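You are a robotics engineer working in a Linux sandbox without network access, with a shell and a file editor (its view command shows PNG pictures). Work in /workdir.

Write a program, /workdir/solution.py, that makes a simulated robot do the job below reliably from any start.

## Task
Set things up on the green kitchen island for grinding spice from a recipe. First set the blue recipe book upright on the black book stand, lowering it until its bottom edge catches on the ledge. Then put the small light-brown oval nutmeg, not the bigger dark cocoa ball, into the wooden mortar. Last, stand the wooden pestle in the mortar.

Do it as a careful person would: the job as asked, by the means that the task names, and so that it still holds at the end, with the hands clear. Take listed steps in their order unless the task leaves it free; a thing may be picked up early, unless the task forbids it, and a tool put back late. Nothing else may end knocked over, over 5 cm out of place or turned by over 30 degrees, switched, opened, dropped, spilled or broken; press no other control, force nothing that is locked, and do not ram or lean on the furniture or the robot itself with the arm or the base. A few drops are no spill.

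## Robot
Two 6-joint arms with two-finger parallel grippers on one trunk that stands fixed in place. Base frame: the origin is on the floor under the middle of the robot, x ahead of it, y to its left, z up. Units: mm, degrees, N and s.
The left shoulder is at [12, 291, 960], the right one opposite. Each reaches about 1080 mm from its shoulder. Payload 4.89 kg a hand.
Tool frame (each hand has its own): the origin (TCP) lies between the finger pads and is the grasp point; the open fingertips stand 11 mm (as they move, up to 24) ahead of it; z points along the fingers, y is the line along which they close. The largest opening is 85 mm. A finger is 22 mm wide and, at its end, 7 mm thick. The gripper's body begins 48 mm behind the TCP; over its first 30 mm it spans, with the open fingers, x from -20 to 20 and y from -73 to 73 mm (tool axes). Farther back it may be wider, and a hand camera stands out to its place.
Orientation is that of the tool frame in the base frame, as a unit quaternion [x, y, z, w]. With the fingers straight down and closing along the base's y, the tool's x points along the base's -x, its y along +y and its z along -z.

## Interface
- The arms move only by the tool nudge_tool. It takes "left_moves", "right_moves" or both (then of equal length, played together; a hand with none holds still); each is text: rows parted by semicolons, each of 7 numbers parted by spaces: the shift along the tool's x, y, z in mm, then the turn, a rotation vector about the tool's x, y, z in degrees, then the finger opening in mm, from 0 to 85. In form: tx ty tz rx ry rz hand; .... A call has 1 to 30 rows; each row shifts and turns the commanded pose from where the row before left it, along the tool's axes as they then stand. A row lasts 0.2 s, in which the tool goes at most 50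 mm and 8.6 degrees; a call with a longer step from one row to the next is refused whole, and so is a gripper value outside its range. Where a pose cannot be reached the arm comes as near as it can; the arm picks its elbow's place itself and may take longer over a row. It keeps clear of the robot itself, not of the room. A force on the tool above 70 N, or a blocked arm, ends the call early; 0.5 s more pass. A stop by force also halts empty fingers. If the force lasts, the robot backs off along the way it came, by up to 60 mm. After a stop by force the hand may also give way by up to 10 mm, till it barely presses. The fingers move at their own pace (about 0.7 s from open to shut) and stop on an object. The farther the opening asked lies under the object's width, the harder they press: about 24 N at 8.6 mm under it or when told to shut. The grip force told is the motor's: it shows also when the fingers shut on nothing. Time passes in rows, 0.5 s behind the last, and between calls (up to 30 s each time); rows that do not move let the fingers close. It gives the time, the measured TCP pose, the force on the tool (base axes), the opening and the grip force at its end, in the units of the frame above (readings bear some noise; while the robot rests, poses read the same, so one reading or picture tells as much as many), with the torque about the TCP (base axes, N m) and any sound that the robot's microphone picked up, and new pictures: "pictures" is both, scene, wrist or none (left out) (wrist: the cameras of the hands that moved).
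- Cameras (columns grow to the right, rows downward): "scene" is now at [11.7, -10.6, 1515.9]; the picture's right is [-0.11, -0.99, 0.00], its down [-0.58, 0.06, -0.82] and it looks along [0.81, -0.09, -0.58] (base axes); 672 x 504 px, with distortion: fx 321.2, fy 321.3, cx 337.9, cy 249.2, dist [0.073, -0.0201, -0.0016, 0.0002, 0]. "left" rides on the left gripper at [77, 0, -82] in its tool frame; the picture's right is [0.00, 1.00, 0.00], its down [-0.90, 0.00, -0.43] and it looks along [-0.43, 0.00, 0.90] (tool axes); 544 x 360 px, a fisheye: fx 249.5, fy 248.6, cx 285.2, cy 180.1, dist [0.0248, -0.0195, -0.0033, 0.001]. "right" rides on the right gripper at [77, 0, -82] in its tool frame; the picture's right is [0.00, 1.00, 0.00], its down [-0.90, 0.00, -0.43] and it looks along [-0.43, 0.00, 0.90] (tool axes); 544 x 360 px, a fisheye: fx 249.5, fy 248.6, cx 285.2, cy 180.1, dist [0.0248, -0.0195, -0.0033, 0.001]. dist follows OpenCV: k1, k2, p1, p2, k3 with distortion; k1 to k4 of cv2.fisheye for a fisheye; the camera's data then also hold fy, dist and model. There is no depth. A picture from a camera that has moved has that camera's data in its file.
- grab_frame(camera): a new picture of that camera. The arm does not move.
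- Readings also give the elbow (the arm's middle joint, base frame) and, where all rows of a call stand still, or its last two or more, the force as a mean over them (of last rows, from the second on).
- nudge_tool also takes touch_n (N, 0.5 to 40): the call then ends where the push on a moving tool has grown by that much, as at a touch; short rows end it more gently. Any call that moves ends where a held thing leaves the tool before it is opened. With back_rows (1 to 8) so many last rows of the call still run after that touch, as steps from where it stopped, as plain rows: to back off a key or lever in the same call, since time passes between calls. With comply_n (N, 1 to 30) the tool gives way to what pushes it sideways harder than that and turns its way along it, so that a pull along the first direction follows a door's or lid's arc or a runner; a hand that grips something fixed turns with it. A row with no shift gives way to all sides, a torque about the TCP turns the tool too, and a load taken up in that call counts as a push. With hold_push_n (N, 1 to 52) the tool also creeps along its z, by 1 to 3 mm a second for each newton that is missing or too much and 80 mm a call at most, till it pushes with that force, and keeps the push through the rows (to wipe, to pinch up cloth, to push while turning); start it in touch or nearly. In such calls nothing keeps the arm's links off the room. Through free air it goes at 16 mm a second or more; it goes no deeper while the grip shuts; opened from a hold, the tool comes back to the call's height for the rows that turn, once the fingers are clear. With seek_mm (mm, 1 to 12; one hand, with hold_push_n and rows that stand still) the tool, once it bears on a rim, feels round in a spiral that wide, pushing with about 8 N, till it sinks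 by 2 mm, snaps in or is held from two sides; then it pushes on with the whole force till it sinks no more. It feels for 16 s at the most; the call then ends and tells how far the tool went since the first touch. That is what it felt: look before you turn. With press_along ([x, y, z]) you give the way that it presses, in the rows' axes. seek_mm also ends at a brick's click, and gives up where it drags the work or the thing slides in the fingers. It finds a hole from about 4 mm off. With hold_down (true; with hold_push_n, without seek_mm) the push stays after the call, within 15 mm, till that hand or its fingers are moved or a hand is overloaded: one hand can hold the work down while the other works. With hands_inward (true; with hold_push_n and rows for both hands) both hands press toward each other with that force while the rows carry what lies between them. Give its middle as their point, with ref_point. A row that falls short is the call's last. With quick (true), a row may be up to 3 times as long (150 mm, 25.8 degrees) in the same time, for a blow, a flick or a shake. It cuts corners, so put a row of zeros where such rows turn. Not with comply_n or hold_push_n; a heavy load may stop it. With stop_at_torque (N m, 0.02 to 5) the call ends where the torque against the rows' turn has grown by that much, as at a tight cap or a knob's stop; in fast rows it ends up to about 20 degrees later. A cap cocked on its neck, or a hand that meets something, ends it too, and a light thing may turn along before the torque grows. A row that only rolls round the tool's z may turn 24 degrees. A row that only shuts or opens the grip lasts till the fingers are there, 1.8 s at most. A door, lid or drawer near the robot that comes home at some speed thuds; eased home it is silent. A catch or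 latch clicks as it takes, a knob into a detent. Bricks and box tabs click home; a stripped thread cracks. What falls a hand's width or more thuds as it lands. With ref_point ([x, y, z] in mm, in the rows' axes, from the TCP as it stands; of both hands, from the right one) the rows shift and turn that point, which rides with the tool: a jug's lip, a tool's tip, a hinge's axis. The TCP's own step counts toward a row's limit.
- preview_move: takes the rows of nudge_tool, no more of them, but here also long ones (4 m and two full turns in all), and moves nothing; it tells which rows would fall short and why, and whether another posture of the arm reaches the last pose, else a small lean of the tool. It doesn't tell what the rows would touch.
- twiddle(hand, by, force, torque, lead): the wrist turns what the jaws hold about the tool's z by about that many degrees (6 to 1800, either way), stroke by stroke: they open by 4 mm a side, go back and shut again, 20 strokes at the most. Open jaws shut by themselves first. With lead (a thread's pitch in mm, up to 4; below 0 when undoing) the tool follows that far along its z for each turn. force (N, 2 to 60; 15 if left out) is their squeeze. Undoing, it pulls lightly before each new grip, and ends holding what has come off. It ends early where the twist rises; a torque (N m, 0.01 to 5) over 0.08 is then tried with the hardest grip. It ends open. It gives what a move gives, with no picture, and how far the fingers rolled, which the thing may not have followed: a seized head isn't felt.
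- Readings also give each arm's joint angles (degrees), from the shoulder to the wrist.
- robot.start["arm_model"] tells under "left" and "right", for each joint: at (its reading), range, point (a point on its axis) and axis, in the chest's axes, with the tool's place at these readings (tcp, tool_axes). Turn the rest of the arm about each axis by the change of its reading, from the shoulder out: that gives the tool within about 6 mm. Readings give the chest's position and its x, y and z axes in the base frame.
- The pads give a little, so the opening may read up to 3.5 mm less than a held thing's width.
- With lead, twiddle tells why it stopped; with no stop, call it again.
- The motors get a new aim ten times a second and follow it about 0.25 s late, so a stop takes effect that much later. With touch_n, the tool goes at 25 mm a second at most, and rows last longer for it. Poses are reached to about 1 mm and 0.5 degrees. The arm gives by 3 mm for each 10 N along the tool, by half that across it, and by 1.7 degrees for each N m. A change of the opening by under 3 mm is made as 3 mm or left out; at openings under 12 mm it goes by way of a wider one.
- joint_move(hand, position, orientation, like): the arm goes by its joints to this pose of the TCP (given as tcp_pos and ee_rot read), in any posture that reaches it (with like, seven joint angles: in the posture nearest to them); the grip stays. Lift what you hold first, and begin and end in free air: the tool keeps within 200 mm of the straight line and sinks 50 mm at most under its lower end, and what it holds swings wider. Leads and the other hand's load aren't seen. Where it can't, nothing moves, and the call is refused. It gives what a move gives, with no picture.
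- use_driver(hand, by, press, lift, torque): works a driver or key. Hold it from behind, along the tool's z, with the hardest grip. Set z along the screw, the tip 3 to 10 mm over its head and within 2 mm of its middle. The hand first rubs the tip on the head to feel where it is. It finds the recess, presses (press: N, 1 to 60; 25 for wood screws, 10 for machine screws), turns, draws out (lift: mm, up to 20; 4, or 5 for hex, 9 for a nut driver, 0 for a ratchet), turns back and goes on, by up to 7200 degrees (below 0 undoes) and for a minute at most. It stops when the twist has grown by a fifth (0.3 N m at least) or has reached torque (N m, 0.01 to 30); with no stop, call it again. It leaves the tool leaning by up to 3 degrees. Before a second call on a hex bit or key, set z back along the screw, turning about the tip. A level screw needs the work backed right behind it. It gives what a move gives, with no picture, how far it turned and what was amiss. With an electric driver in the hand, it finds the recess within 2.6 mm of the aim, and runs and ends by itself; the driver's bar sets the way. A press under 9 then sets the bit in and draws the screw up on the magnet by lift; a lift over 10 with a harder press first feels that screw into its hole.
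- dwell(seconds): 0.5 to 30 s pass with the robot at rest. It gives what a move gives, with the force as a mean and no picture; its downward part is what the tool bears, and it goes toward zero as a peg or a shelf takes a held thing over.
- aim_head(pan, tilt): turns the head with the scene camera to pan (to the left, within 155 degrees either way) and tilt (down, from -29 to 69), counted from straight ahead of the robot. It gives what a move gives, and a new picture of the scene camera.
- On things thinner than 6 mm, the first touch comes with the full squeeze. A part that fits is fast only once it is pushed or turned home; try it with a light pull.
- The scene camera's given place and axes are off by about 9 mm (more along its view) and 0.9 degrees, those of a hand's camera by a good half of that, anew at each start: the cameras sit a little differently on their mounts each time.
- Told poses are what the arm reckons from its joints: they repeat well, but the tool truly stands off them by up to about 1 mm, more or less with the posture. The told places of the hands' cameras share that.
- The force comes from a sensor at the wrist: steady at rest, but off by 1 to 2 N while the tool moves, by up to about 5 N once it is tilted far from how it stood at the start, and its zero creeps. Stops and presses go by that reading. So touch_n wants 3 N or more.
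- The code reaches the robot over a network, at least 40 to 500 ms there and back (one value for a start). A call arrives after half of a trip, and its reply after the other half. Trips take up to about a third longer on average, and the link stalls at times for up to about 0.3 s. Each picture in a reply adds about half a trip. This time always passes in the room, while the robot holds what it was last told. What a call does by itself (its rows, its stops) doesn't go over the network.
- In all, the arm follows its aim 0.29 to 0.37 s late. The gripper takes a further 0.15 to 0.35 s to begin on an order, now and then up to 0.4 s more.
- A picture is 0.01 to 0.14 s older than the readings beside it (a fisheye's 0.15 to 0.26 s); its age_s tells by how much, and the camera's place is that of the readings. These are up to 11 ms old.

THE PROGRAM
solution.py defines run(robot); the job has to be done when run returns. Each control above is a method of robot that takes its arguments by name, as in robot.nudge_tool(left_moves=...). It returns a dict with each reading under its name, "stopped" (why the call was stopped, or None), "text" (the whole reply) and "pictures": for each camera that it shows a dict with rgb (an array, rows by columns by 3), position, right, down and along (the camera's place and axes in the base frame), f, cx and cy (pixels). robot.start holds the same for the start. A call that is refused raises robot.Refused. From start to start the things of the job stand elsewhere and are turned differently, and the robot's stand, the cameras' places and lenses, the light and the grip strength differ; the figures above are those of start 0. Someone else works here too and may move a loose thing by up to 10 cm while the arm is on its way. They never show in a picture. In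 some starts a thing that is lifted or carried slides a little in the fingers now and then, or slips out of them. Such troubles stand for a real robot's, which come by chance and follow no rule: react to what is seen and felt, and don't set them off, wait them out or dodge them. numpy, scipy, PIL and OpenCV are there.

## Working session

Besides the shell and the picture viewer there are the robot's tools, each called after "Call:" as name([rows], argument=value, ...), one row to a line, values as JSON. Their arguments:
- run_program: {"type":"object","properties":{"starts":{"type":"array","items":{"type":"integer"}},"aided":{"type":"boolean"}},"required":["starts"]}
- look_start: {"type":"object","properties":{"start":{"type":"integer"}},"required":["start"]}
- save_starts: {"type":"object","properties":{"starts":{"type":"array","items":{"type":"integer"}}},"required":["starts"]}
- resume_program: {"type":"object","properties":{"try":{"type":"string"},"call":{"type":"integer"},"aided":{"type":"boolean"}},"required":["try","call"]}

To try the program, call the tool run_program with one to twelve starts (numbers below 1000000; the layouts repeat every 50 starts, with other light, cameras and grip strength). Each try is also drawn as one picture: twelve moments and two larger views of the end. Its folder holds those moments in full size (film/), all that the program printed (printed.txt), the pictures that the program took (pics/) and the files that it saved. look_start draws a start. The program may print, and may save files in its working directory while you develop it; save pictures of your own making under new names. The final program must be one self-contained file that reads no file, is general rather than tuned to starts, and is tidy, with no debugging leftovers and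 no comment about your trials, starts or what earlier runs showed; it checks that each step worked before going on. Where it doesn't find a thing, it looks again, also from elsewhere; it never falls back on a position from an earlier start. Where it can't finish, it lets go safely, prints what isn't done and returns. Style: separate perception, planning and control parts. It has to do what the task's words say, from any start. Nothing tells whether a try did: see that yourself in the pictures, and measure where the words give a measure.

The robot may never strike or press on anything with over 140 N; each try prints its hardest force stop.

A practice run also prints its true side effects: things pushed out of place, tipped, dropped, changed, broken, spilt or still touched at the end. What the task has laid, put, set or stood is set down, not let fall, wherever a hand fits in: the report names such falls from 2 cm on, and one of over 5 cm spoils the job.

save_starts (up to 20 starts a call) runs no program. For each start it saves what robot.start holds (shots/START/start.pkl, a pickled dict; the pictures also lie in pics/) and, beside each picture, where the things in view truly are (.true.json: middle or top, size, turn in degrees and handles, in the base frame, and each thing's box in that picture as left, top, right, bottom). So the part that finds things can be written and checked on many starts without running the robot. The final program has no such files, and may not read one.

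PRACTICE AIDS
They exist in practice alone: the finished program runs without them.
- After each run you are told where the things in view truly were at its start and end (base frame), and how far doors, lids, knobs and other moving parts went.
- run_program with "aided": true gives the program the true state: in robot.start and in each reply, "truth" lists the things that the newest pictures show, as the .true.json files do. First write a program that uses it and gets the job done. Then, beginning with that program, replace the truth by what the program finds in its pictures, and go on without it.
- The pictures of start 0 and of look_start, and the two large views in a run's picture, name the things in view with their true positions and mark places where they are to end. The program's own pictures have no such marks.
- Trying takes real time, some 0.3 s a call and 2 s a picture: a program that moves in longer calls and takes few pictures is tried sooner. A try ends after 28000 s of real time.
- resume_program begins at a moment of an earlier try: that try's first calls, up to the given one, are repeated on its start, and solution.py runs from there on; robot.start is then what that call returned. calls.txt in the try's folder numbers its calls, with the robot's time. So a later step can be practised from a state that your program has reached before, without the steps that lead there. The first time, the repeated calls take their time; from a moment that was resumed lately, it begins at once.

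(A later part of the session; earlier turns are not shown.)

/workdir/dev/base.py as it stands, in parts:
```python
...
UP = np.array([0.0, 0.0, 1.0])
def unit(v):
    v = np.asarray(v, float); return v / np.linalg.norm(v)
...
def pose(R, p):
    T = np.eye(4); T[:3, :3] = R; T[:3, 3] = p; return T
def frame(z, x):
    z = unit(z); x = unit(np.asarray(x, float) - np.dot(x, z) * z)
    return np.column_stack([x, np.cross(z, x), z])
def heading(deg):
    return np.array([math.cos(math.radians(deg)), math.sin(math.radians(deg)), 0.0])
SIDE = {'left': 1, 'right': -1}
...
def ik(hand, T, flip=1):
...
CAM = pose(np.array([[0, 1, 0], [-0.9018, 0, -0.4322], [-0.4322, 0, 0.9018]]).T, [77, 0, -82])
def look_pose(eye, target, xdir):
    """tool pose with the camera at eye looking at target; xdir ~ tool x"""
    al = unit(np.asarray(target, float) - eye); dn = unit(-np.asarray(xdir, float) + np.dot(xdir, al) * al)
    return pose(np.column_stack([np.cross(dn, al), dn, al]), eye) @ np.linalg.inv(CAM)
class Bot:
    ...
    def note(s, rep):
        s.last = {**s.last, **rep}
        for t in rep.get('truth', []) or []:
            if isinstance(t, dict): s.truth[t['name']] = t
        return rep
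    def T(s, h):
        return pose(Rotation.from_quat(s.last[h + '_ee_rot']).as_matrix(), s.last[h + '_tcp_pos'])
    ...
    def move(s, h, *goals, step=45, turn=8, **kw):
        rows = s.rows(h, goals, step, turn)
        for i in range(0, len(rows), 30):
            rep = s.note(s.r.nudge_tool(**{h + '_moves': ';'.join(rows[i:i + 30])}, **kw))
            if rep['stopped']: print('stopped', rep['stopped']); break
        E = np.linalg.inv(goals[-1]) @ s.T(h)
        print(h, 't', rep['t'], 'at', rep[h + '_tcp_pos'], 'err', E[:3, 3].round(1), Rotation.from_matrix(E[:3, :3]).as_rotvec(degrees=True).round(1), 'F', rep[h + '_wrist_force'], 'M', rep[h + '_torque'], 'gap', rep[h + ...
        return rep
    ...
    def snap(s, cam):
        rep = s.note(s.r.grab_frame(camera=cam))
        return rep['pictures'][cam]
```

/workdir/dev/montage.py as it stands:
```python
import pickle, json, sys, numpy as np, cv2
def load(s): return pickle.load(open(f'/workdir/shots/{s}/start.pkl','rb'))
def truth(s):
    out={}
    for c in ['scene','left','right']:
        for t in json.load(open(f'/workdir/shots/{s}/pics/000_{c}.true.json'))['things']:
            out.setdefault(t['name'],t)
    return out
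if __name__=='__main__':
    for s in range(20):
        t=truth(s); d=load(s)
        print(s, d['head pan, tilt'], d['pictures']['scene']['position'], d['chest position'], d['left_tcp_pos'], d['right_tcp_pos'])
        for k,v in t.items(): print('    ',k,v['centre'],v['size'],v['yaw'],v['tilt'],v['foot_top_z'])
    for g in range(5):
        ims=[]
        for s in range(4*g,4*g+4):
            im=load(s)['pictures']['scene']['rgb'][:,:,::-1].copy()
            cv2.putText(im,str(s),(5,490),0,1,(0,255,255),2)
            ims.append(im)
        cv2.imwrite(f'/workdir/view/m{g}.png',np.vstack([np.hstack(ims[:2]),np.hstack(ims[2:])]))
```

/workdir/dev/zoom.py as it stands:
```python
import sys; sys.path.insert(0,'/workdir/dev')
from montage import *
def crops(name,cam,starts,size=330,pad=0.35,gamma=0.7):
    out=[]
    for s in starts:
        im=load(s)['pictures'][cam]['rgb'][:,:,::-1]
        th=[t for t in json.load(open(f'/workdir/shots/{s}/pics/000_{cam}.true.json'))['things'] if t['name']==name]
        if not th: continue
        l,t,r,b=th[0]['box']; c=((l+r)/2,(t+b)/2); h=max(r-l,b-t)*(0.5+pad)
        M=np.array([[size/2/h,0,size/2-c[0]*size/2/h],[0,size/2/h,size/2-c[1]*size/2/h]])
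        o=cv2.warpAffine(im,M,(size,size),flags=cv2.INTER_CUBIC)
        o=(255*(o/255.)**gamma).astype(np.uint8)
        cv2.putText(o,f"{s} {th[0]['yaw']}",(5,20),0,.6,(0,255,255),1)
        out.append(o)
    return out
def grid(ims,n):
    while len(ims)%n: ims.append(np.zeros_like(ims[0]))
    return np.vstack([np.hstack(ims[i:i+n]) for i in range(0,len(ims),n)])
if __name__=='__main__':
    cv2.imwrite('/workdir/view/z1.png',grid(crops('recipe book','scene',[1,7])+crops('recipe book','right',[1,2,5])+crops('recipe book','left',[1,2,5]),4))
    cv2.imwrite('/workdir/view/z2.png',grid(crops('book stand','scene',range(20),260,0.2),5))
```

View /workdir/view/a.png

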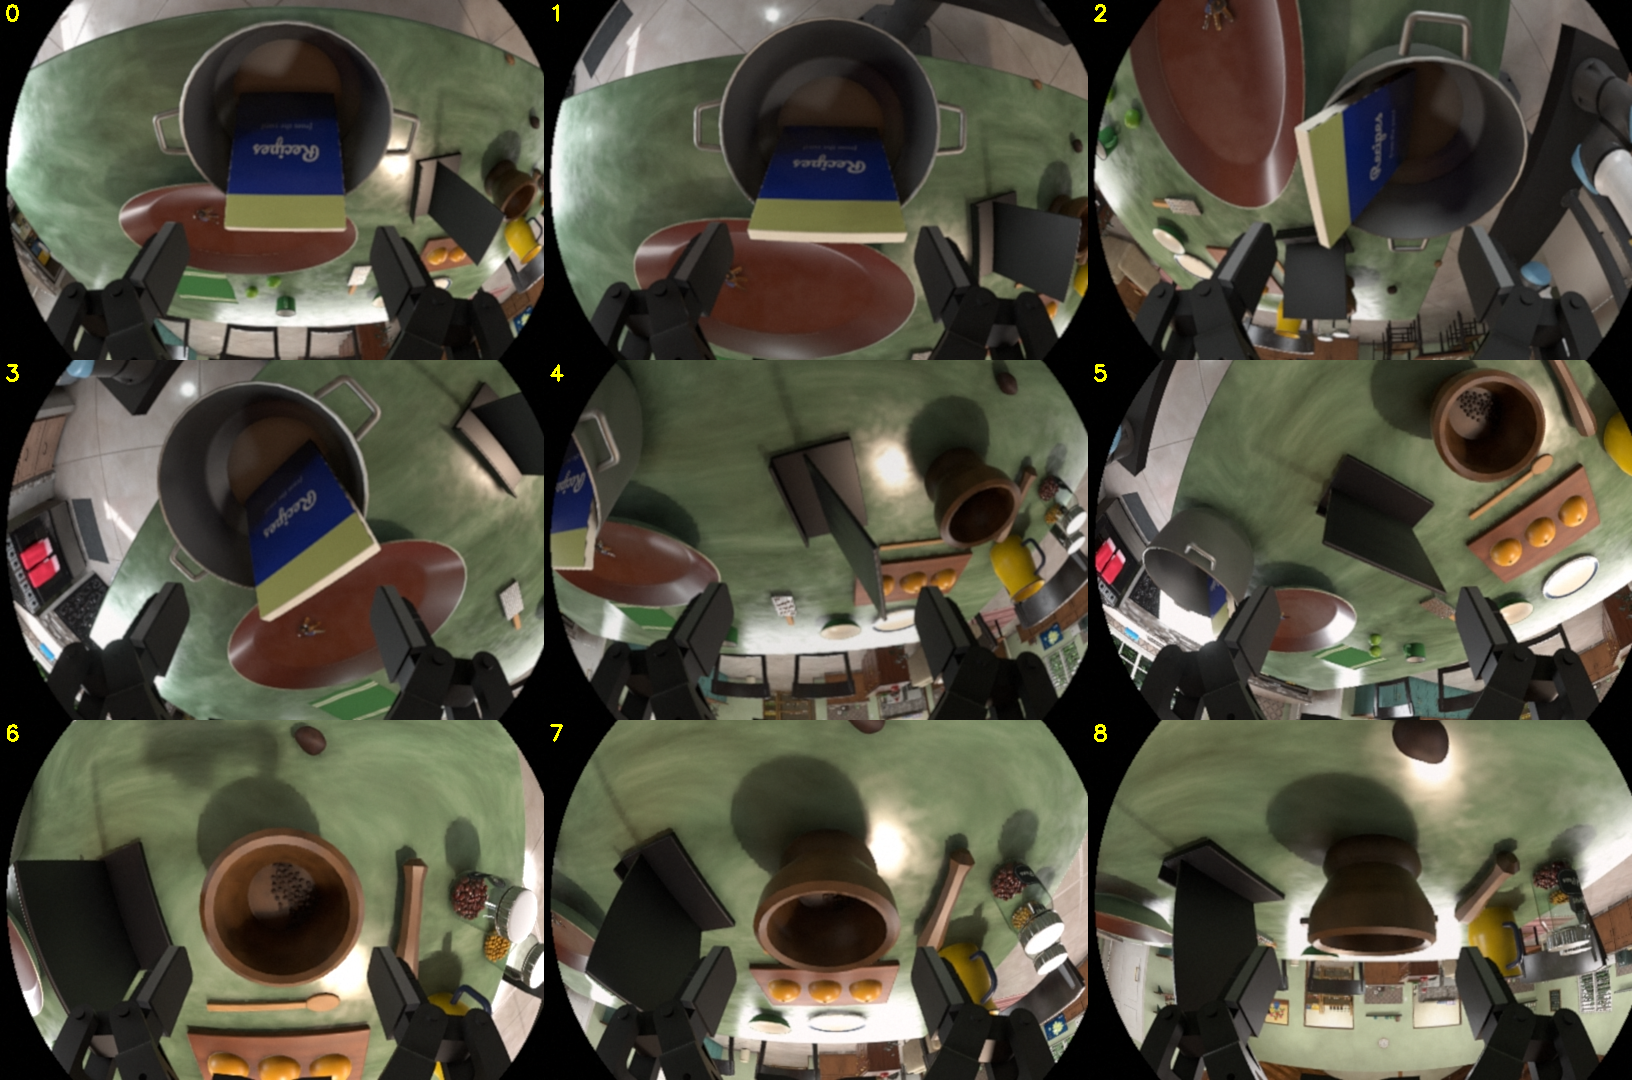

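View /workdir/view/b.png

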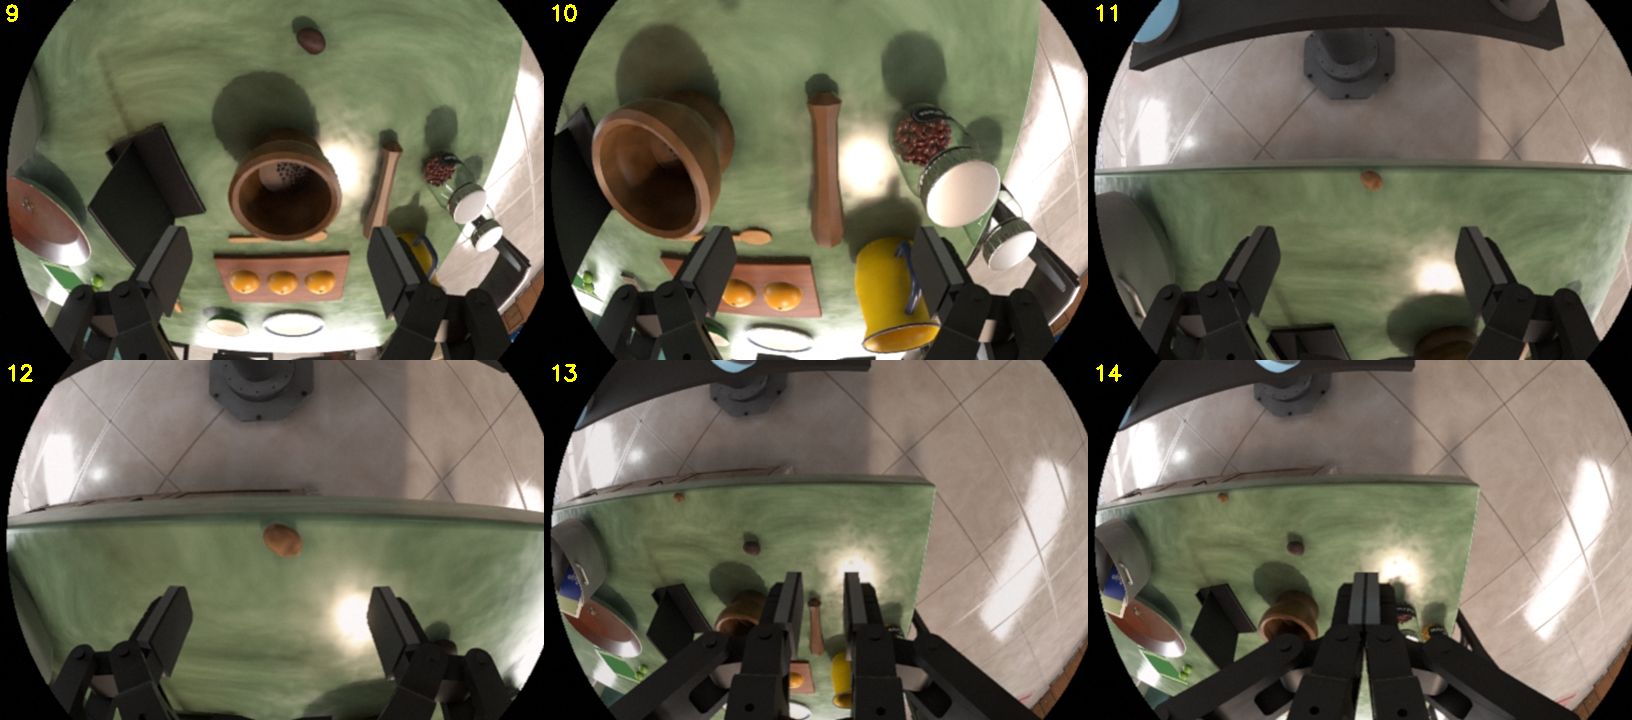

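```bash
cd /workdir; cat > dev/cam.py <<'E'
import sys; sys.path.insert(0,'/workdir/dev')
from base import *
from zoom import *
class View:
    def __init__(s,p):
        s.rgb=p['rgb']; s.p=np.array(p['position'],float)
        U,_,V=np.linalg.svd(np.column_stack([p['right'],p['down'],p['along']])); s.R=U@V
        s.f=np.array([p['f'],p['fy']]); s.c=np.array([p['cx'],p['cy']]); s.k=np.array(p['dist']); s.fish=p['model']=='fisheye'
    def project(s,P):
        Q=(np.asarray(P,float)-s.p)@s.R; k=s.k
        if s.fish:
            r=np.hypot(Q[...,0],Q[...,1])+1e-9; th=np.arctan2(r,Q[...,2]); t2=th*th
            d=th*(1+t2*(k[0]+t2*(k[1]+t2*(k[2]+t2*k[3]))))
            return Q[...,:2]*(d/r)[...,None]*s.f+s.c
        x,y=Q[...,0]/Q[...,2],Q[...,1]/Q[...,2]; r2=x*x+y*y; g=1+r2*(k[0]+r2*(k[1]+r2*k[4]))
        return np.stack([x*g+2*k[2]*x*y+k[3]*(r2+2*x*x),y*g+k[2]*(r2+2*y*y)+2*k[3]*x*y],-1)*s.f+s.c
    def rays(s,uv):
        uv=np.asarray(uv,float); K=np.array([[s.f[0],0,s.c[0]],[0,s.f[1],s.c[1]],[0,0,1]])
        n=(cv2.fisheye.undistortPoints if s.fish else cv2.undistortPoints)(uv.reshape(-1,1,2),K,s.k).reshape(uv.shape)
        d=np.concatenate([n,np.ones(n.shape[:-1]+(1,))],-1)@s.R.T
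        return d/np.linalg.norm(d,axis=-1,keepdims=True)
    def onplane(s,uv,z):
        d=s.rays(uv); return s.p+d*((z-s.p[2])/d[...,2])[...,None]
E
python3 - <<'E'
import sys; sys.path.insert(0,'/workdir/dev')
from cam import *
ims=[]
for s in range(8):
    d=load(s)
    for h in SIDE:
        v=View(d['pictures'][h]); T=pose(Rotation.from_quat(d[h+'_ee_rot']).as_matrix(),d[h+'_tcp_pos'])
        C=np.linalg.inv(T)@pose(v.R,v.p); print(s,h,C[:3,3].round(1),Rotation.from_matrix(CAM[:3,:3].T@C[:3,:3]).as_rotvec(degrees=True).round(2),v.f,v.c,v.k)
        im=v.rgb[190:,:,::-1].copy(); im=(255*(im/255)**.6).astype(np.uint8)
        for sy in (-1,1):
            for P in [(11,42.6*sy,11),(-11,42.6*sy,11),(11,49.6*sy,11)]:
                u=v.project((T@[*P,1])[:3])-[0,190]; cv2.circle(im,tuple(int(round(a)) for a in u),1,(0,0,255),-1)
        ims.append(im)
cv2.imwrite('/workdir/view/a.png',grid(ims[:12],2))
E
```

```text
0 left [ 76.8   0.4 -82.2] [ 0.    0.01 -0.  ] [249.5 248.6] [285.2 180.1] [ 0.0248 -0.0195 -0.0033  0.001 ]
0 right [ 76.6  -0.1 -81.2] [ 0.02 -0.01  0.02] [249.5 248.6] [285.2 180.1] [ 0.0248 -0.0195 -0.0033  0.001 ]
1 left [ 76.4  -0.  -82.3] [ 0.18 -0.09  0.09] [249.5 248.6] [285.2 180.1] [ 0.0248 -0.0195 -0.0033  0.001 ]
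1 right [ 77.1   0.1 -80.5] [ 0.15 -0.08  0.07] [249.5 248.6] [285.2 180.1] [ 0.0248 -0.0195 -0.0033  0.001 ]
2 left [ 77.1   0.4 -81.7] [ 0.04 -0.04  0.03] [249.5 248.6] [285.2 180.1] [ 0.0248 -0.0195 -0.0033  0.001 ]
2 right [ 76.7  -0.2 -80.7] [ 0.02 -0.01  0.03] [249.5 248.6] [285.2 180.1] [ 0.0248 -0.0195 -0.0033  0.001 ]
3 left [ 77.5  -0.  -81.9] [0.13 0.   0.15] [249.5 248.6] [285.2 180.1] [ 0.0248 -0.0195 -0.0033  0.001 ]
3 right [ 76.8   0.2 -80.6] [0.16 0.07 0.07] [249.5 248.6] [285.2 180.1] [ 0.0248 -0.0195 -0.0033  0.001 ]
4 left [ 76.9  -0.2 -81.9] [0.15 0.03 0.04] [249.5 248.6] [285.2 180.1] [ 0.0248 -0.0195 -0.0033  0.001 ]
4 right [ 77.3   0.3 -80.8] [0.11 0.07 0.03] [249.5 248.6] [285.2 180.1] [ 0.0248 -0.0195 -0.0033  0.001 ]
5 left [ 76.4   0.4 -82. ] [ 0.09  0.   -0.02] [249.5 248.6] [285.2 180.1] [ 0.0248 -0.0195 -0.0033  0.001 ]
5 right [ 76.9  -0.4 -80.8] [ 0.03  0.03 -0.05] [249.5 248.6] [285.2 180.1] [ 0.0248 -0.0195 -0.0033  0.001 ]
6 left [ 77.5   0.3 -81.7] [ 0.26 -0.04  0.13] [249.5 248.6] [285.2 180.1] [ 0.0248 -0.0195 -0.0033  0.001 ]
6 right [ 76.7  -0.4 -81.1] [0.29 0.01 0.09] [249.5 248.6] [285.2 180.1] [ 0.0248 -0.0195 -0.0033  0.001 ]
7 left [ 77.3   0.1 -82. ] [ 0.1   0.03 -0.01] [249.5 248.6] [285.2 180.1] [ 0.0248 -0.0195 -0.0033  0.001 ]
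7 right [ 76.7   0.2 -80.5] [ 0.16 -0.02  0.05] [249.5 248.6] [285.2 180.1] [ 0.0248 -0.0195 -0.0033  0.001 ]
```

View /workdir/view/a.png

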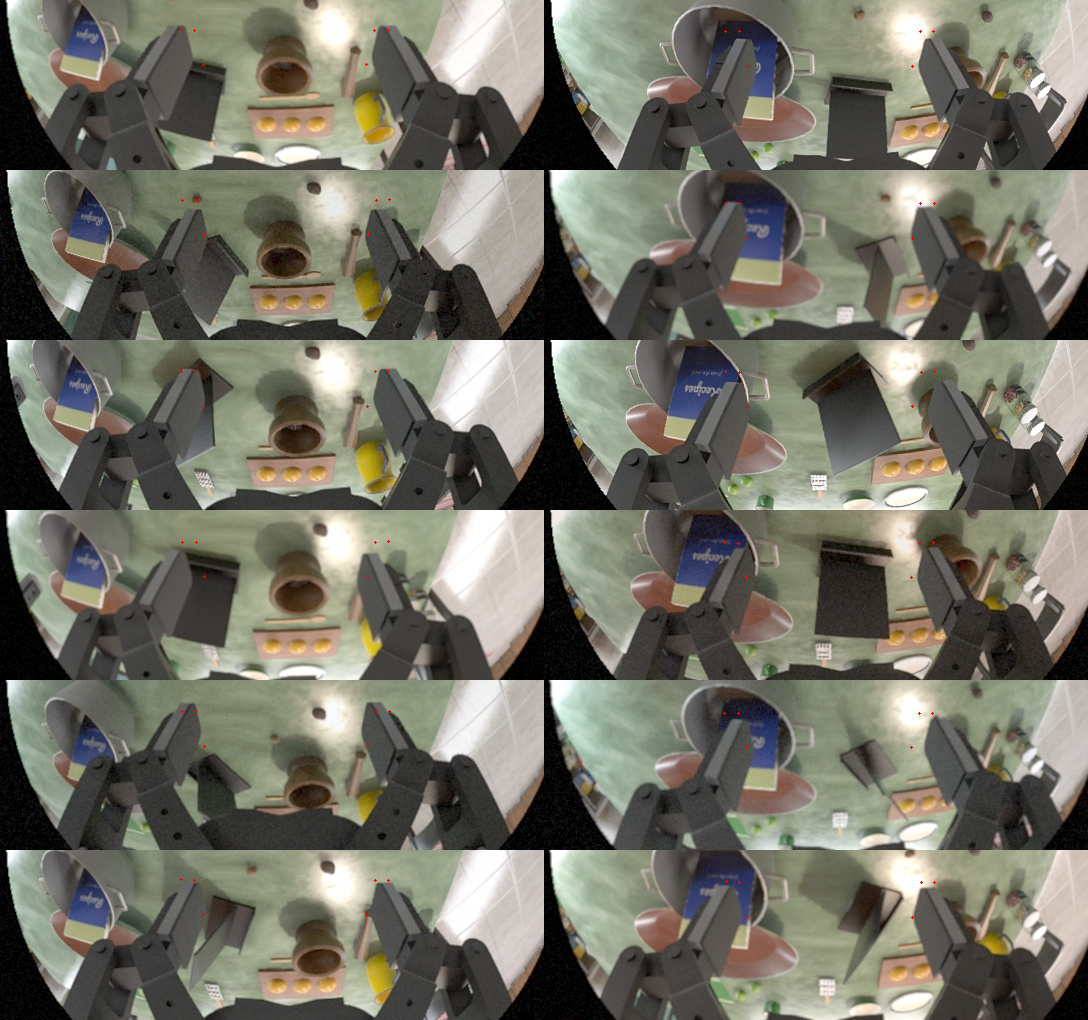

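```bash
cd /workdir; cat > dev/he.py <<'E'
import sys; sys.path.insert(0,'/workdir/dev')
from cam import *
from scipy.optimize import least_squares
import copy,time
def feats(v):
    g=cv2.cvtColor(v.rgb,cv2.COLOR_RGB2GRAY)
    m=np.zeros(g.shape,np.uint8); cv2.circle(m,(285,180),255,255,-1)
    cv2.fillPoly(m,[np.array([[30,360],[50,270],[150,205],[215,205],[205,300],[365,300],[355,205],[415,205],[520,270],[544,360]])],0)
    g=(255*(g/255.)**.7).astype(np.uint8)
    k,d=cv2.SIFT_create(contrastThreshold=0.012).detectAndCompute(g,m)
    uv=np.array([a.pt for a in k]); d=np.sqrt(d/d.sum(1,keepdims=True))
    return v.rays(uv)@v.R,d.astype(np.float32)
def corrected(v,x):
    w=copy.copy(v); w.p=v.p+v.R@x[:3]; w.R=v.R@Rotation.from_rotvec(x[3:6],degrees=True).as_matrix(); return w
def epi(x,pairs):
    out=[]
    for a,b,ra,rb in pairs:
        A=corrected(a,x); B=corrected(b,x); da=ra@A.R.T; db=rb@B.R.T; t=unit(B.p-A.p)
        na=np.cross(t,da); nb=np.cross(t,db)
        out.append(np.sum(na*db,1)/np.sqrt(np.sum(na*na,1)+np.sum(nb*nb,1)+1e-9)*250)
    return np.concatenate(out)
def handeye(views,verbose=True):
    F=[feats(v) for v in views]; pairs=[]
    for i in range(len(views)):
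        for j in range(i):
            if np.linalg.norm(views[i].p-views[j].p)<30: continue
            m=[a for a,b in cv2.BFMatcher().knnMatch(F[i][1],F[j][1],k=2) if a.distance<.8*b.distance]
            ra=F[i][0][[a.queryIdx for a in m]]; rb=F[j][0][[a.trainIdx for a in m]]
            if not len(m): continue
            ok=abs(epi(np.zeros(6),[(views[i],views[j],ra,rb)]))<10
            if verbose: print((i,j,int(ok.sum())),end=' ')
            if ok.sum()>=8: pairs.append((views[i],views[j],ra[ok],rb[ok]))
    x=np.zeros(6)
    for sc in (3,1,.4):
        r=least_squares(lambda x:np.r_[epi(x,pairs),x/[5,5,5,.5,.5,.5]*.3],x,loss='cauchy',f_scale=sc); x=r.x
    e=epi(x,pairs)
    if verbose: print('\n',x.round(2),'med',np.median(abs(e)).round(2),'n',len(e),(abs(e)<1).sum(),'sd',(np.sqrt(np.diag(np.linalg.inv(r.jac.T@r.jac)))*.4).round(2))
    return x
if __name__=='__main__':
    sh=[View(p) for p in pickle.load(open('/workdir/runs/003_start8/shots.pkl','rb')) if p['model']=='fisheye']
    d=load(8); t=time.time()
    xr=handeye(sh[:5]+[View(d['pictures']['right'])]); xl=handeye(sh[5:13]+[View(d['pictures']['left'])]); print(time.time()-t)
    handeye(sh[5:9]); handeye(sh[9:13]); handeye(sh[:3]); 
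    pickle.dump([corrected(v,xr) for v in sh[:5]]+[corrected(v,xl) for v in sh[5:]],open('/workdir/dev/v8.pkl','wb'))
E
python3 dev/he.py
```

```text
(1, 0, 43) (2, 0, 10) (2, 1, 16) (3, 0, 34) (3, 1, 54) (3, 2, 13) (4, 0, 7) (4, 1, 5) (4, 2, 1) (4, 3, 6) (5, 0, 16) (5, 1, 9) (5, 2, 0) (5, 3, 3) (5, 4, 24) 
 [ 3.58  2.46  8.53 -0.66 -0.53 -0.77] med 0.37 n 219 158 sd [0.39 0.69 1.9  0.09 0.05 0.06]
(1, 0, 29) (2, 0, 19) (2, 1, 15) (3, 0, 4) (3, 1, 4) (3, 2, 17) (4, 0, 54) (4, 1, 58) (4, 2, 67) (4, 3, 6) (5, 0, 2) (5, 1, 5) (5, 2, 10) (5, 3, 5) (5, 4, 33) (6, 0, 2) (6, 1, 0) (6, 2, 1) (6, 3, 2) (6, 4, 0) (6, 5, 0) (7, 0, 2) (7, 1, 2) (7, 2, 0) (7, 3, 2) (7, 4, 1) (7, 5, 0) (7, 6, 85) (8, 0, 8) (8, 1, 5) (8, 2, 8) (8, 3, 8) (8, 4, 13) (8, 5, 10) (8, 6, 30) (8, 7, 33) 
 [ 5.52  1.24  4.44 -0.15 -0.43  0.25] med 0.55 n 497 348 sd [0.73 0.84 0.61 0.07 0.06 0.09]
1.0923717021942139
(1, 0, 29) (2, 0, 19) (2, 1, 15) (3, 0, 4) (3, 1, 4) (3, 2, 17) 
 [ 6.77  5.39  5.38  0.6  -0.55  0.39] med 0.43 n 80 57 sd [1.26 1.83 1.28 0.35 0.18 0.19]
(1, 0, 33) (2, 0, 0) (2, 1, 0) (3, 0, 1) (3, 1, 0) (3, 2, 85) 
 [  0.02   0.95 -16.66  -0.42  -0.46   0.03] med 0.34 n 118 84 sd [ 6.66  6.85 11.12  0.66  0.13  0.46]
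(1, 0, 43) (2, 0, 10) (2, 1, 16) 
 [-6.7  18.58 11.8   2.77  1.62 -0.09] med 0.63 n 69 52 sd [1.19 2.22 7.6  0.37 0.21 0.14]
```

```bash
cd /workdir; python3 - <<'E'
import sys; sys.path.insert(0,'/workdir/dev')
from cam import *
V=pickle.load(open('/workdir/runs/003_start8/shots.pkl','rb')); V=[p for p in V if p['model']=='fisheye']
im=V[12]['rgb'][200:,40:520,::-1]; im=(255*(im/255)**.55).astype(np.uint8)
o=cv2.resize(im,None,fx=3.4,fy=3.4,interpolation=cv2.INTER_CUBIC)
for x in range(40,520,20):
    X=int((x-40+.5)*3.4); cv2.line(o,(X,0),(X,8),(0,0,255),1); cv2.putText(o,str(x),(X-12,22),0,.4,(0,0,255),1)
for y in range(200,360,20):
    Y=int((y-200+.5)*3.4); cv2.line(o,(0,Y),(8,Y),(0,0,255),1); cv2.putText(o,str(y),(10,Y+4),0,.4,(0,0,255),1)
im=load(4)['pictures']['left']['rgb'][200:,40:520,::-1]; im=(255*(im/255)**.55).astype(np.uint8)
o2=cv2.resize(im,None,fx=3.4,fy=3.4,interpolation=cv2.INTER_CUBIC)
cv2.imwrite('/workdir/view/a.png',np.vstack([o,o2]))
E
```

```text
(no output)
```

View /workdir/view/a.png

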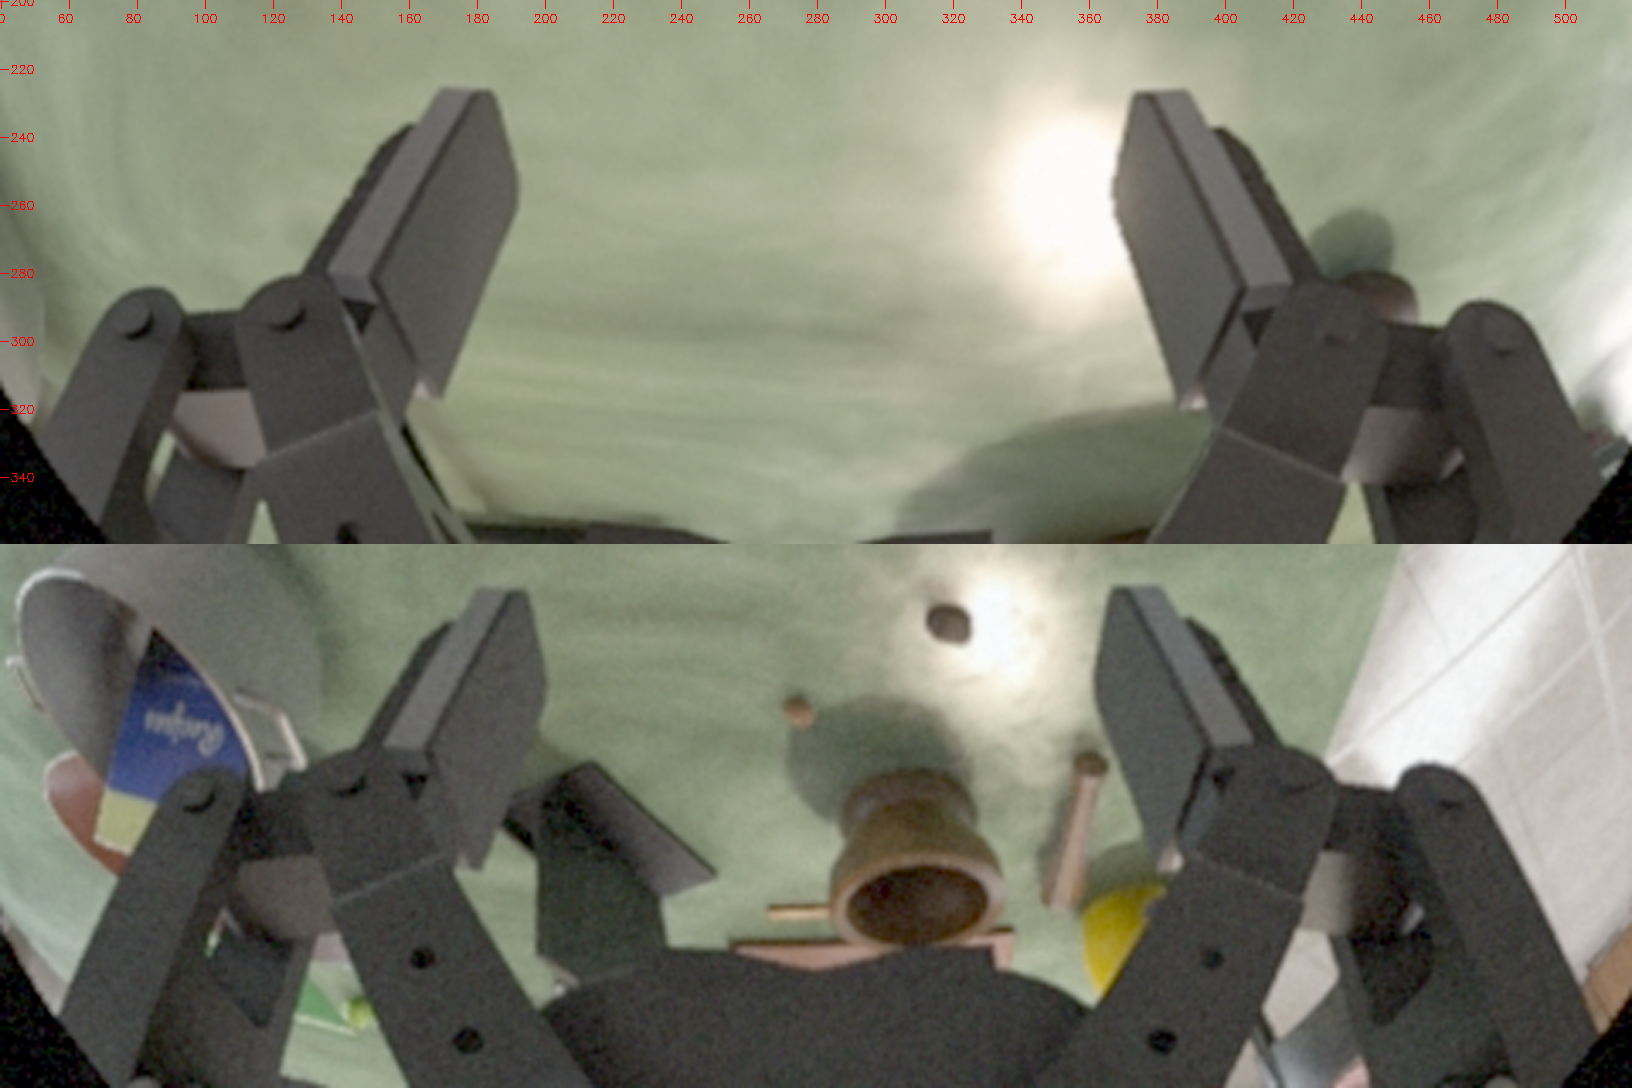

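```bash
cd /workdir; cat > dev/x2.py <<'E'
def run(robot):
    b = Bot(robot); tr = b.truth
    import builtins
    book, stand, mor, pes, nut = [np.array(tr[k]['centre']) for k in ['recipe book', 'book stand', 'wooden mortar', 'pestle', 'nutmeg']]
    X = np.array([1., 0, 0]); Y = np.array([0, 1., 0]); shots = []
    def view(h, tag, tgt, off, xd=-X):
        T = look_pose(tgt + off, tgt, xd)
        q = ik(h, T)
        if q is None or q[3] < 12: print('skip', tag); return
        b.move(h, T); robot.dwell(seconds=0.5)
        b.note(robot.dwell(seconds=0.5))
        p = dict(b.snap(h)); p['tool'] = b.T(h); p['hand'] = h; p['tag'] = tag; shots.append(p)
    b.move('right', pose(frame(-UP, -X), [400, -450, 1350]))
    b.move('left', pose(frame(-UP, -X), [400, 450, 1350]))
    p = dict(robot.aim_head(pan=0, tilt=40)['pictures']['scene']); p['hand'] = 'scene'; p['tag'] = 'scene'; shots.append(p)
    for h in ['right', 'left']:
        s = SIDE[h]; c = np.array([600, 60 + 60 * s, 940.])
        for yaw, off in [(0, [-120, 0, 380]), (-70, [-80, 100, 380]), (-70, [-60, -60, 400]), (0, [-220, 0, 330]), (70, [-80, -100, 380]), (70, [-60, 60, 400]), (0, [-20, 0, 380]), (20 * s, [-120, 40 * s, 460])]:
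            view(h, 'cal', c, np.array(off, float), -heading(yaw))
        if h == 'right':
            view(h, 'stand', stand, np.array([-220, -200, 270.]), -heading(40))
            view(h, 'book', book + [0, 0, 60], np.array([-150, 0, 270.]))
            view(h, 'book', book + [0, 0, 60], np.array([-60, -150, 240.]), -heading(60))
        else:
            view(h, 'stand', stand, np.array([-220, 200, 270.]), -heading(-40))
            view(h, 'stand', stand, np.array([-280, 0, 230.]))
            view(h, 'mortar', mor, np.array([-100, 0, 290.]))
            view(h, 'pestle', pes, np.array([-140, 0, 270.]))
            view(h, 'pestle', pes, np.array([-120, 120, 290.]), -heading(-45))
        b.move(h, pose(frame(-UP, -X), [400, 450 * s, 1350]))
    pickle.dump((shots, tr), open('shots.pkl', 'wb'))
E
sed -i "s/^        print(h, 't', rep/        if VERBOSE: print(h, 't', rep/" dev/base.py; sed -i "s/^UP = /VERBOSE = False\nUP = /" dev/base.py
cat dev/base.py dev/x2.py > solution.py
```

```text
(no output)
```

Call:
run_program(starts=[2,4,5,18,30], aided=true)

```text
start 2: the program ran to its end; ended at 138 s after 93 calls; force stops 0; side effects: none; picture: runs/004_start2/film.png
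truly, at the start (base frame, mm): recipe book middle [638.0, -390.0, 1048.0], turned -90.0 degrees; book stand middle [696.0, -73.0, 1041.0], turned -49.0 degrees; nutmeg middle [510.0, 307.0, 950.0], turned 47.0 degrees; wooden mortar middle [768.0, 196.0, 993.0], turned 57.0 degrees; pestle middle [809.0, 363.0, 961.0], turned -180.0 degrees
truly, at the end (base frame, mm): recipe book middle [638.0, -390.0, 1048.0], turned -90.0 degrees; book stand middle [656.0, -105.0, 1041.0], turned -49.0 degrees; nutmeg middle [510.0, 307.0, 950.0], turned 47.0 degrees; wooden mortar middle [768.0, 196.0, 993.0], turned 57.0 degrees; pestle middle [809.0, 363.0, 961.0], turned -180.0 degrees; soup pot middle [580.0, -390.0, 1020.0], turned 90.0 degrees
skip cal
skip cal

start 4: the program ran to its end; ended at 116 s after 89 calls; force stops 0; side effects: none; picture: runs/004_start4/film.png
truly, at the start (base frame, mm): recipe book middle [688.0, -340.0, 1048.0], turned -90.0 degrees; book stand middle [879.0, -11.0, 1041.0], turned 32.0 degrees; nutmeg middle [705.0, 169.0, 950.0], turned -143.0 degrees; wooden mortar middle [839.0, 262.0, 993.0], turned 66.0 degrees; pestle middle [859.0, 413.0, 961.0], turned -180.0 degrees
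truly, at the end (base frame, mm): recipe book middle [688.0, -340.0, 1048.0], turned -90.0 degrees; book stand middle [879.0, -11.0, 1041.0], turned 32.0 degrees; nutmeg middle [705.0, 169.0, 950.0], turned -143.0 degrees; wooden mortar middle [839.0, 262.0, 993.0], turned 66.0 degrees; pestle middle [859.0, 413.0, 961.0], turned -180.0 degrees; soup pot middle [630.0, -340.0, 1020.0], turned 90.0 degrees
skip cal
skip cal
skip mortar

start 5: the program ran to its end; ended at 156 s after 93 calls; force stops 0; side effects: none; picture: runs/004_start5/film.png
truly, at the start (base frame, mm): recipe book middle [638.0, -340.0, 1048.0], turned -90.0 degrees; book stand middle [770.0, 17.0, 1041.0], turned 161.0 degrees; nutmeg middle [582.0, 102.0, 950.0], turned -62.0 degrees; wooden mortar middle [811.0, 269.0, 993.0], turned 5.0 degrees; pestle middle [809.0, 414.0, 961.0], turned -180.0 degrees
truly, at the end (base frame, mm): recipe book middle [638.0, -340.0, 1048.0], turned -90.0 degrees; book stand middle [770.0, 17.0, 1041.0], turned 161.0 degrees; nutmeg middle [582.0, 102.0, 950.0], turned -62.0 degrees; wooden mortar middle [811.0, 269.0, 993.0], turned 5.0 degrees; pestle middle [809.0, 414.0, 961.0], turned -180.0 degrees; soup pot middle [580.0, -340.0, 1020.0], turned 90.0 degrees
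skip cal
skip cal

start 18: the program ran to its end; ended at 111 s after 93 calls; force stops 0; side effects: none; picture: runs/004_start18/film.png
truly, at the start (base frame, mm): recipe book middle [588.0, -340.0, 1048.0], turned -90.0 degrees; book stand middle [762.0, -61.0, 1041.0], turned 73.0 degrees; nutmeg middle [462.0, 269.0, 950.0], turned 180.0 degrees; wooden mortar middle [704.0, 219.0, 993.0], turned 38.0 degrees; pestle middle [759.0, 413.0, 961.0], turned -180.0 degrees
truly, at the end (base frame, mm): recipe book middle [588.0, -340.0, 1048.0], turned -90.0 degrees; book stand middle [762.0, -61.0, 1041.0], turned 73.0 degrees; nutmeg middle [462.0, 269.0, 950.0], turned 180.0 degrees; wooden mortar middle [704.0, 219.0, 993.0], turned 38.0 degrees; pestle middle [759.0, 413.0, 961.0], turned -180.0 degrees; soup pot middle [530.0, -340.0, 1020.0], turned 90.0 degrees; lid middle [710.0, 520.0, 1052.0], turned -100.0 degrees; cocoa ball middle [520.0, 280.0, 956.0], turned 90.0 degrees
skip cal
skip cal

start 30: the program ran to its end; ended at 129 s after 93 calls; force stops 0; side effects: none; picture: runs/004_start30/film.png
truly, at the start (base frame, mm): recipe book middle [588.0, -340.0, 1048.0], turned -90.0 degrees; book stand middle [647.0, -6.0, 1041.0], turned -133.0 degrees; nutmeg middle [407.0, -14.0, 950.0], turned -53.0 degrees; wooden mortar middle [687.0, 210.0, 993.0], turned 12.0 degrees; pestle middle [759.0, 413.0, 961.0], turned -180.0 degrees; soup pot middle [530.0, -340.0, 1020.0], turned 90.0 degrees
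truly, at the end (base frame, mm): recipe book middle [588.0, -340.0, 1048.0], turned -90.0 degrees; book stand middle [647.0, -6.0, 1041.0], turned -133.0 degrees; nutmeg middle [407.0, -14.0, 950.0], turned -53.0 degrees; wooden mortar middle [687.0, 210.0, 993.0], turned 12.0 degrees; pestle middle [759.0, 413.0, 961.0], turned -180.0 degrees; soup pot middle [530.0, -340.0, 1020.0], turned 90.0 degrees; lid middle [710.0, 520.0, 1052.0], turned -100.0 degrees; cocoa ball middle [520.0, 280.0, 956.0], turned 90.0 degrees
skip cal
skip cal
```

```bash
cd /workdir; cat > dev/he2.py <<'E'
import sys; sys.path.insert(0,'/workdir/dev')
from he import *
RES=1.5
gx,gy=np.meshgrid(np.arange(380,1000,RES),np.arange(-350,600,RES)); G=np.stack([gx,gy,np.full_like(gx,940)],-1)
def ortho(v):
    uv=v.project(G).astype(np.float32)
    m=np.zeros(v.rgb.shape[:2],np.uint8); cv2.circle(m,(285,180),235,1,-1)
    cv2.fillPoly(m,[np.array([[30,360],[50,270],[150,205],[215,205],[205,310],[365,310],[355,205],[415,205],[520,270],[544,360]])],0)
    c=cv2.GaussianBlur(v.rgb.astype(np.float32),(0,0),1)
    m&=((c[...,1]>c[...,0]*1.02)&(c[...,1]>c[...,2]*1.08)&(c[...,1]<215)&(c[...,1]>50)).astype(np.uint8)
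    g=np.log(cv2.remap(v.rgb.astype(np.float32).mean(2),uv[...,0],uv[...,1],cv2.INTER_CUBIC).clip(1))
    return cv2.GaussianBlur(g,(0,0),1)-cv2.GaussianBlur(g,(0,0),5),cv2.erode(cv2.remap(m,uv[...,0],uv[...,1],cv2.INTER_NEAREST),np.ones((9,9)))
def calib(views):
    x=np.zeros(6)
    for it,S in enumerate((12,5,3)):
        W=[corrected(v,x) for v in views]; O=[ortho(w) for w in W]; obs=[]; H=18
        for i in range(len(W)):
            for j in range(i):
                ok=cv2.erode(O[i][1]&O[j][1],np.ones((2*H+1,2*H+1)),borderValue=0); a=[];b=[]
                for r in range(H+S,G.shape[0]-H-S-1,16):
                    for c in range(H+S,G.shape[1]-H-S-1,16):
                        if not ok[r,c]: continue
                        n=cv2.matchTemplate(O[j][0][r-H-S:r+H+S+1,c-H-S:c+H+S+1],O[i][0][r-H:r+H+1,c-H:c+H+1],cv2.TM_CCOEFF_NORMED)
                        _,mx,_,(u,w)=cv2.minMaxLoc(n)
                        if mx<.55 or not(0<u<2*S and 0<w<2*S): continue
                        g=np.array([n[w,u+1]-n[w,u-1],n[w+1,u]-n[w-1,u]])/2; xy=(n[w+1,u+1]+n[w-1,u-1]-n[w+1,u-1]-n[w-1,u+1])/4
                        Hs=np.array([[n[w,u+1]+n[w,u-1]-2*mx,xy],[xy,n[w+1,u]+n[w-1,u]-2*mx]])
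                        if np.linalg.eigvalsh(Hs).max()>-.015: continue
                        d=np.array([u-S,w-S])-np.linalg.solve(Hs,g)
                        a.append(G[r,c]); b.append(G[r,c]+[d[0]*RES,d[1]*RES,0])
                if a: obs.append((i,j,views[i].rays(W[i].project(np.array(a)))@views[i].R,views[j].rays(W[j].project(np.array(b)))@views[j].R))
        def hit(w,r):
            d=r@w.R.T; return (w.p+d*((940-w.p[2])/d[:,2])[:,None])[:,:2]
        def res(x):
            W=[corrected(v,x) for v in views]
            return np.concatenate([(hit(W[i],a)-hit(W[j],b)).ravel() for i,j,a,b in obs])
        x=least_squares(res,x,loss='cauchy',f_scale=2 if it==0 else 1).x
    e=res(x); print(x.round(2),len(e),np.median(abs(e)).round(2),end=' | ')
    return x
if __name__=='__main__':
    out={}
    for s in (2,4,5,18,30):
        sh,tr=pickle.load(open(f'/workdir/runs/004_start{s}/shots.pkl','rb'))
        for h in SIDE:
            V=[View(p) for p in sh if p['hand']==h and p['tag']=='cal']
            print(s,h,end=' '); out[s,h]=calib(V); 
            try: calib(V[::2])
            except Exception as e: print('x')
            print()
    pickle.dump(out,open('/workdir/dev/refcal.pkl','wb'))
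E
time python3 dev/he2.py
```

```text
2 left [-1.57  3.86 -0.98 -0.01  0.16  0.06] 3634 0.25 | [-1.09  3.87 -1.98 -0.01  0.1   0.04] 878 0.23 | 
2 right [-4.43 -0.46  9.47 -0.24  0.09 -0.01] 1582 0.19 | [-3.680e+00 -2.080e+00  5.979e+01 -5.500e-01  5.000e-02 -6.300e-01] 164 0.12 | 
4 left [ 1.88  6.49 -4.36  0.17  0.57  0.26] 3956 0.4 | [2.22 6.08 5.81 0.14 0.54 0.2 ] 888 0.3 | 
4 right [-3.96 -0.42  3.35  0.04 -0.01  0.26] 1920 0.45 | [-4.200e+00 -6.700e-01  4.827e+01 -4.000e-02  9.000e-02  1.500e-01] 332 0.31 | 
5 left [-0.49  1.6  -2.31  0.05 -0.3   0.05] 3976 0.31 | [ 0.24  2.15  8.83  0.14 -0.39  0.16] 934 0.28 | 
5 right [ 1.18  0.76  1.84 -0.08  0.07 -0.18] 1220 0.26 | [ 0.75 -0.05 21.89 -0.2   0.12 -0.27] 230 0.22 | 
18 left [ -1.25  -5.96 -12.08   0.23   0.07  -0.32] 3794 0.28 | [-1.16 -5.32 -7.06  0.31  0.08 -0.15] 892 0.22 | 
18 right [ 2.81 -0.33 -5.07 -0.07 -0.21 -0.18] 1748 0.21 | [ 2.05 -0.63 -5.92 -0.1  -0.11 -0.8 ] 284 0.14 | 
30 left [-1.65  0.84 14.99 -0.49  0.27 -0.64] 3142 0.27 | [ 0.03  0.69 14.15 -0.53  0.05 -0.45] 702 0.26 | 
30 right [ 3.6  -0.95  4.14  0.32  0.35 -0.52] 1152 0.42 | [-11.14   1.73 196.78   0.43   3.93  -0.45] 4 0.0 | 
real	0m27.347s
user	0m29.663s
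sys	0m0.777s
```

```bash
cd /workdir; cat > dev/fing.py <<'E'
import sys; sys.path.insert(0,'/workdir/dev')
from he import *
ref=pickle.load(open('/workdir/dev/refcal.pkl','rb'))
D={}
for s in (2,4,5,18,30):
    sh,tr=pickle.load(open(f'/workdir/runs/004_start{s}/shots.pkl','rb'))
    for h in SIDE:
        P=[p for p in sh if p['hand']==h]
        C=np.array([np.linalg.inv(p['tool'])@pose(View(p).R,View(p).p) for p in P])
        v=View(P[0]); v.p=C[:,:3,3].mean(0); v.R=Rotation.from_matrix(C[:,:3,:3]).mean().as_matrix()
        v.all=[p['rgb'] for p in P]; v.rgb=np.median(v.all,0).astype(np.float32); D[s,h]=v
        if __name__=='__main__': print(s,h,v.p.round(2),C[:,:3,3].std(0).round(2),Rotation.from_matrix(CAM[:3,:3].T@C[:,:3,:3]).as_rotvec(degrees=True).mean(0).round(2),Rotation.from_matrix(CAM[:3,:3].T@C[:,:3,:3]).as_rotvec(degrees=True).std(0).round(2))
if __name__=='__main__':
    ims=[]
    for k in [(2,'left'),(4,'left'),(18,'left'),(30,'left'),(2,'right'),(30,'right')]:
        v=corrected(D[k],ref[k]); im=(255*(v.rgb[190:,20:290,::-1]/255)**.55).astype(np.uint8); o=cv2.resize(im,None,fx=2.5,fy=2.5,interpolation=cv2.INTER_CUBIC)
        for P in [(11,-42.65,11),(-11,-42.65,11),(11,-49.65,11),(11,-42.65,-26.5),(-11,-42.65,-26.5),(11,-49.65,-26.5)]:
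            u=(v.project(P)-[20,190]+.5)*2.5; cv2.circle(o,tuple(int(a) for a in u),2,(0,0,255),-1)
        ims.append(o)
    cv2.imwrite('/workdir/view/a.png',grid(ims,2))
E
python3 dev/fing.py
```

```text
2 left [ 77.     0.2  -81.95] [0.3  0.19 0.13] [ 0.05 -0.    0.  ] [0.06 0.04 0.04]
2 right [ 76.81  -0.15 -80.88] [0.18 0.17 0.17] [ 0.09 -0.01 -0.04] [0.04 0.04 0.04]
4 left [ 76.98  -0.29 -81.93] [0.32 0.18 0.14] [0.15 0.04 0.  ] [0.06 0.04 0.04]
4 right [ 76.92   0.1  -80.81] [0.3  0.17 0.1 ] [0.13 0.02 0.03] [0.07 0.04 0.05]
5 left [ 76.65   0.12 -82.11] [0.29 0.33 0.22] [0.07 0.02 0.  ] [0.05 0.05 0.05]
5 right [ 77.    -0.3  -80.63] [0.39 0.19 0.19] [ 0.06  0.03 -0.03] [0.07 0.05 0.06]
18 left [ 77.28  -0.23 -82.2 ] [0.24 0.22 0.2 ] [0.12 0.   0.05] [0.03 0.04 0.04]
18 right [ 7.679e+01  3.000e-02 -8.052e+01] [0.23 0.15 0.14] [ 0.14 -0.    0.08] [0.03 0.05 0.04]
30 left [ 7.724e+01  2.000e-02 -8.213e+01] [0.24 0.24 0.16] [ 0.08 -0.03 -0.03] [0.06 0.06 0.04]
30 right [ 7.677e+01 -6.000e-02 -8.056e+01] [0.21 0.24 0.18] [ 0.07 -0.04 -0.03] [0.04 0.05 0.04]
```

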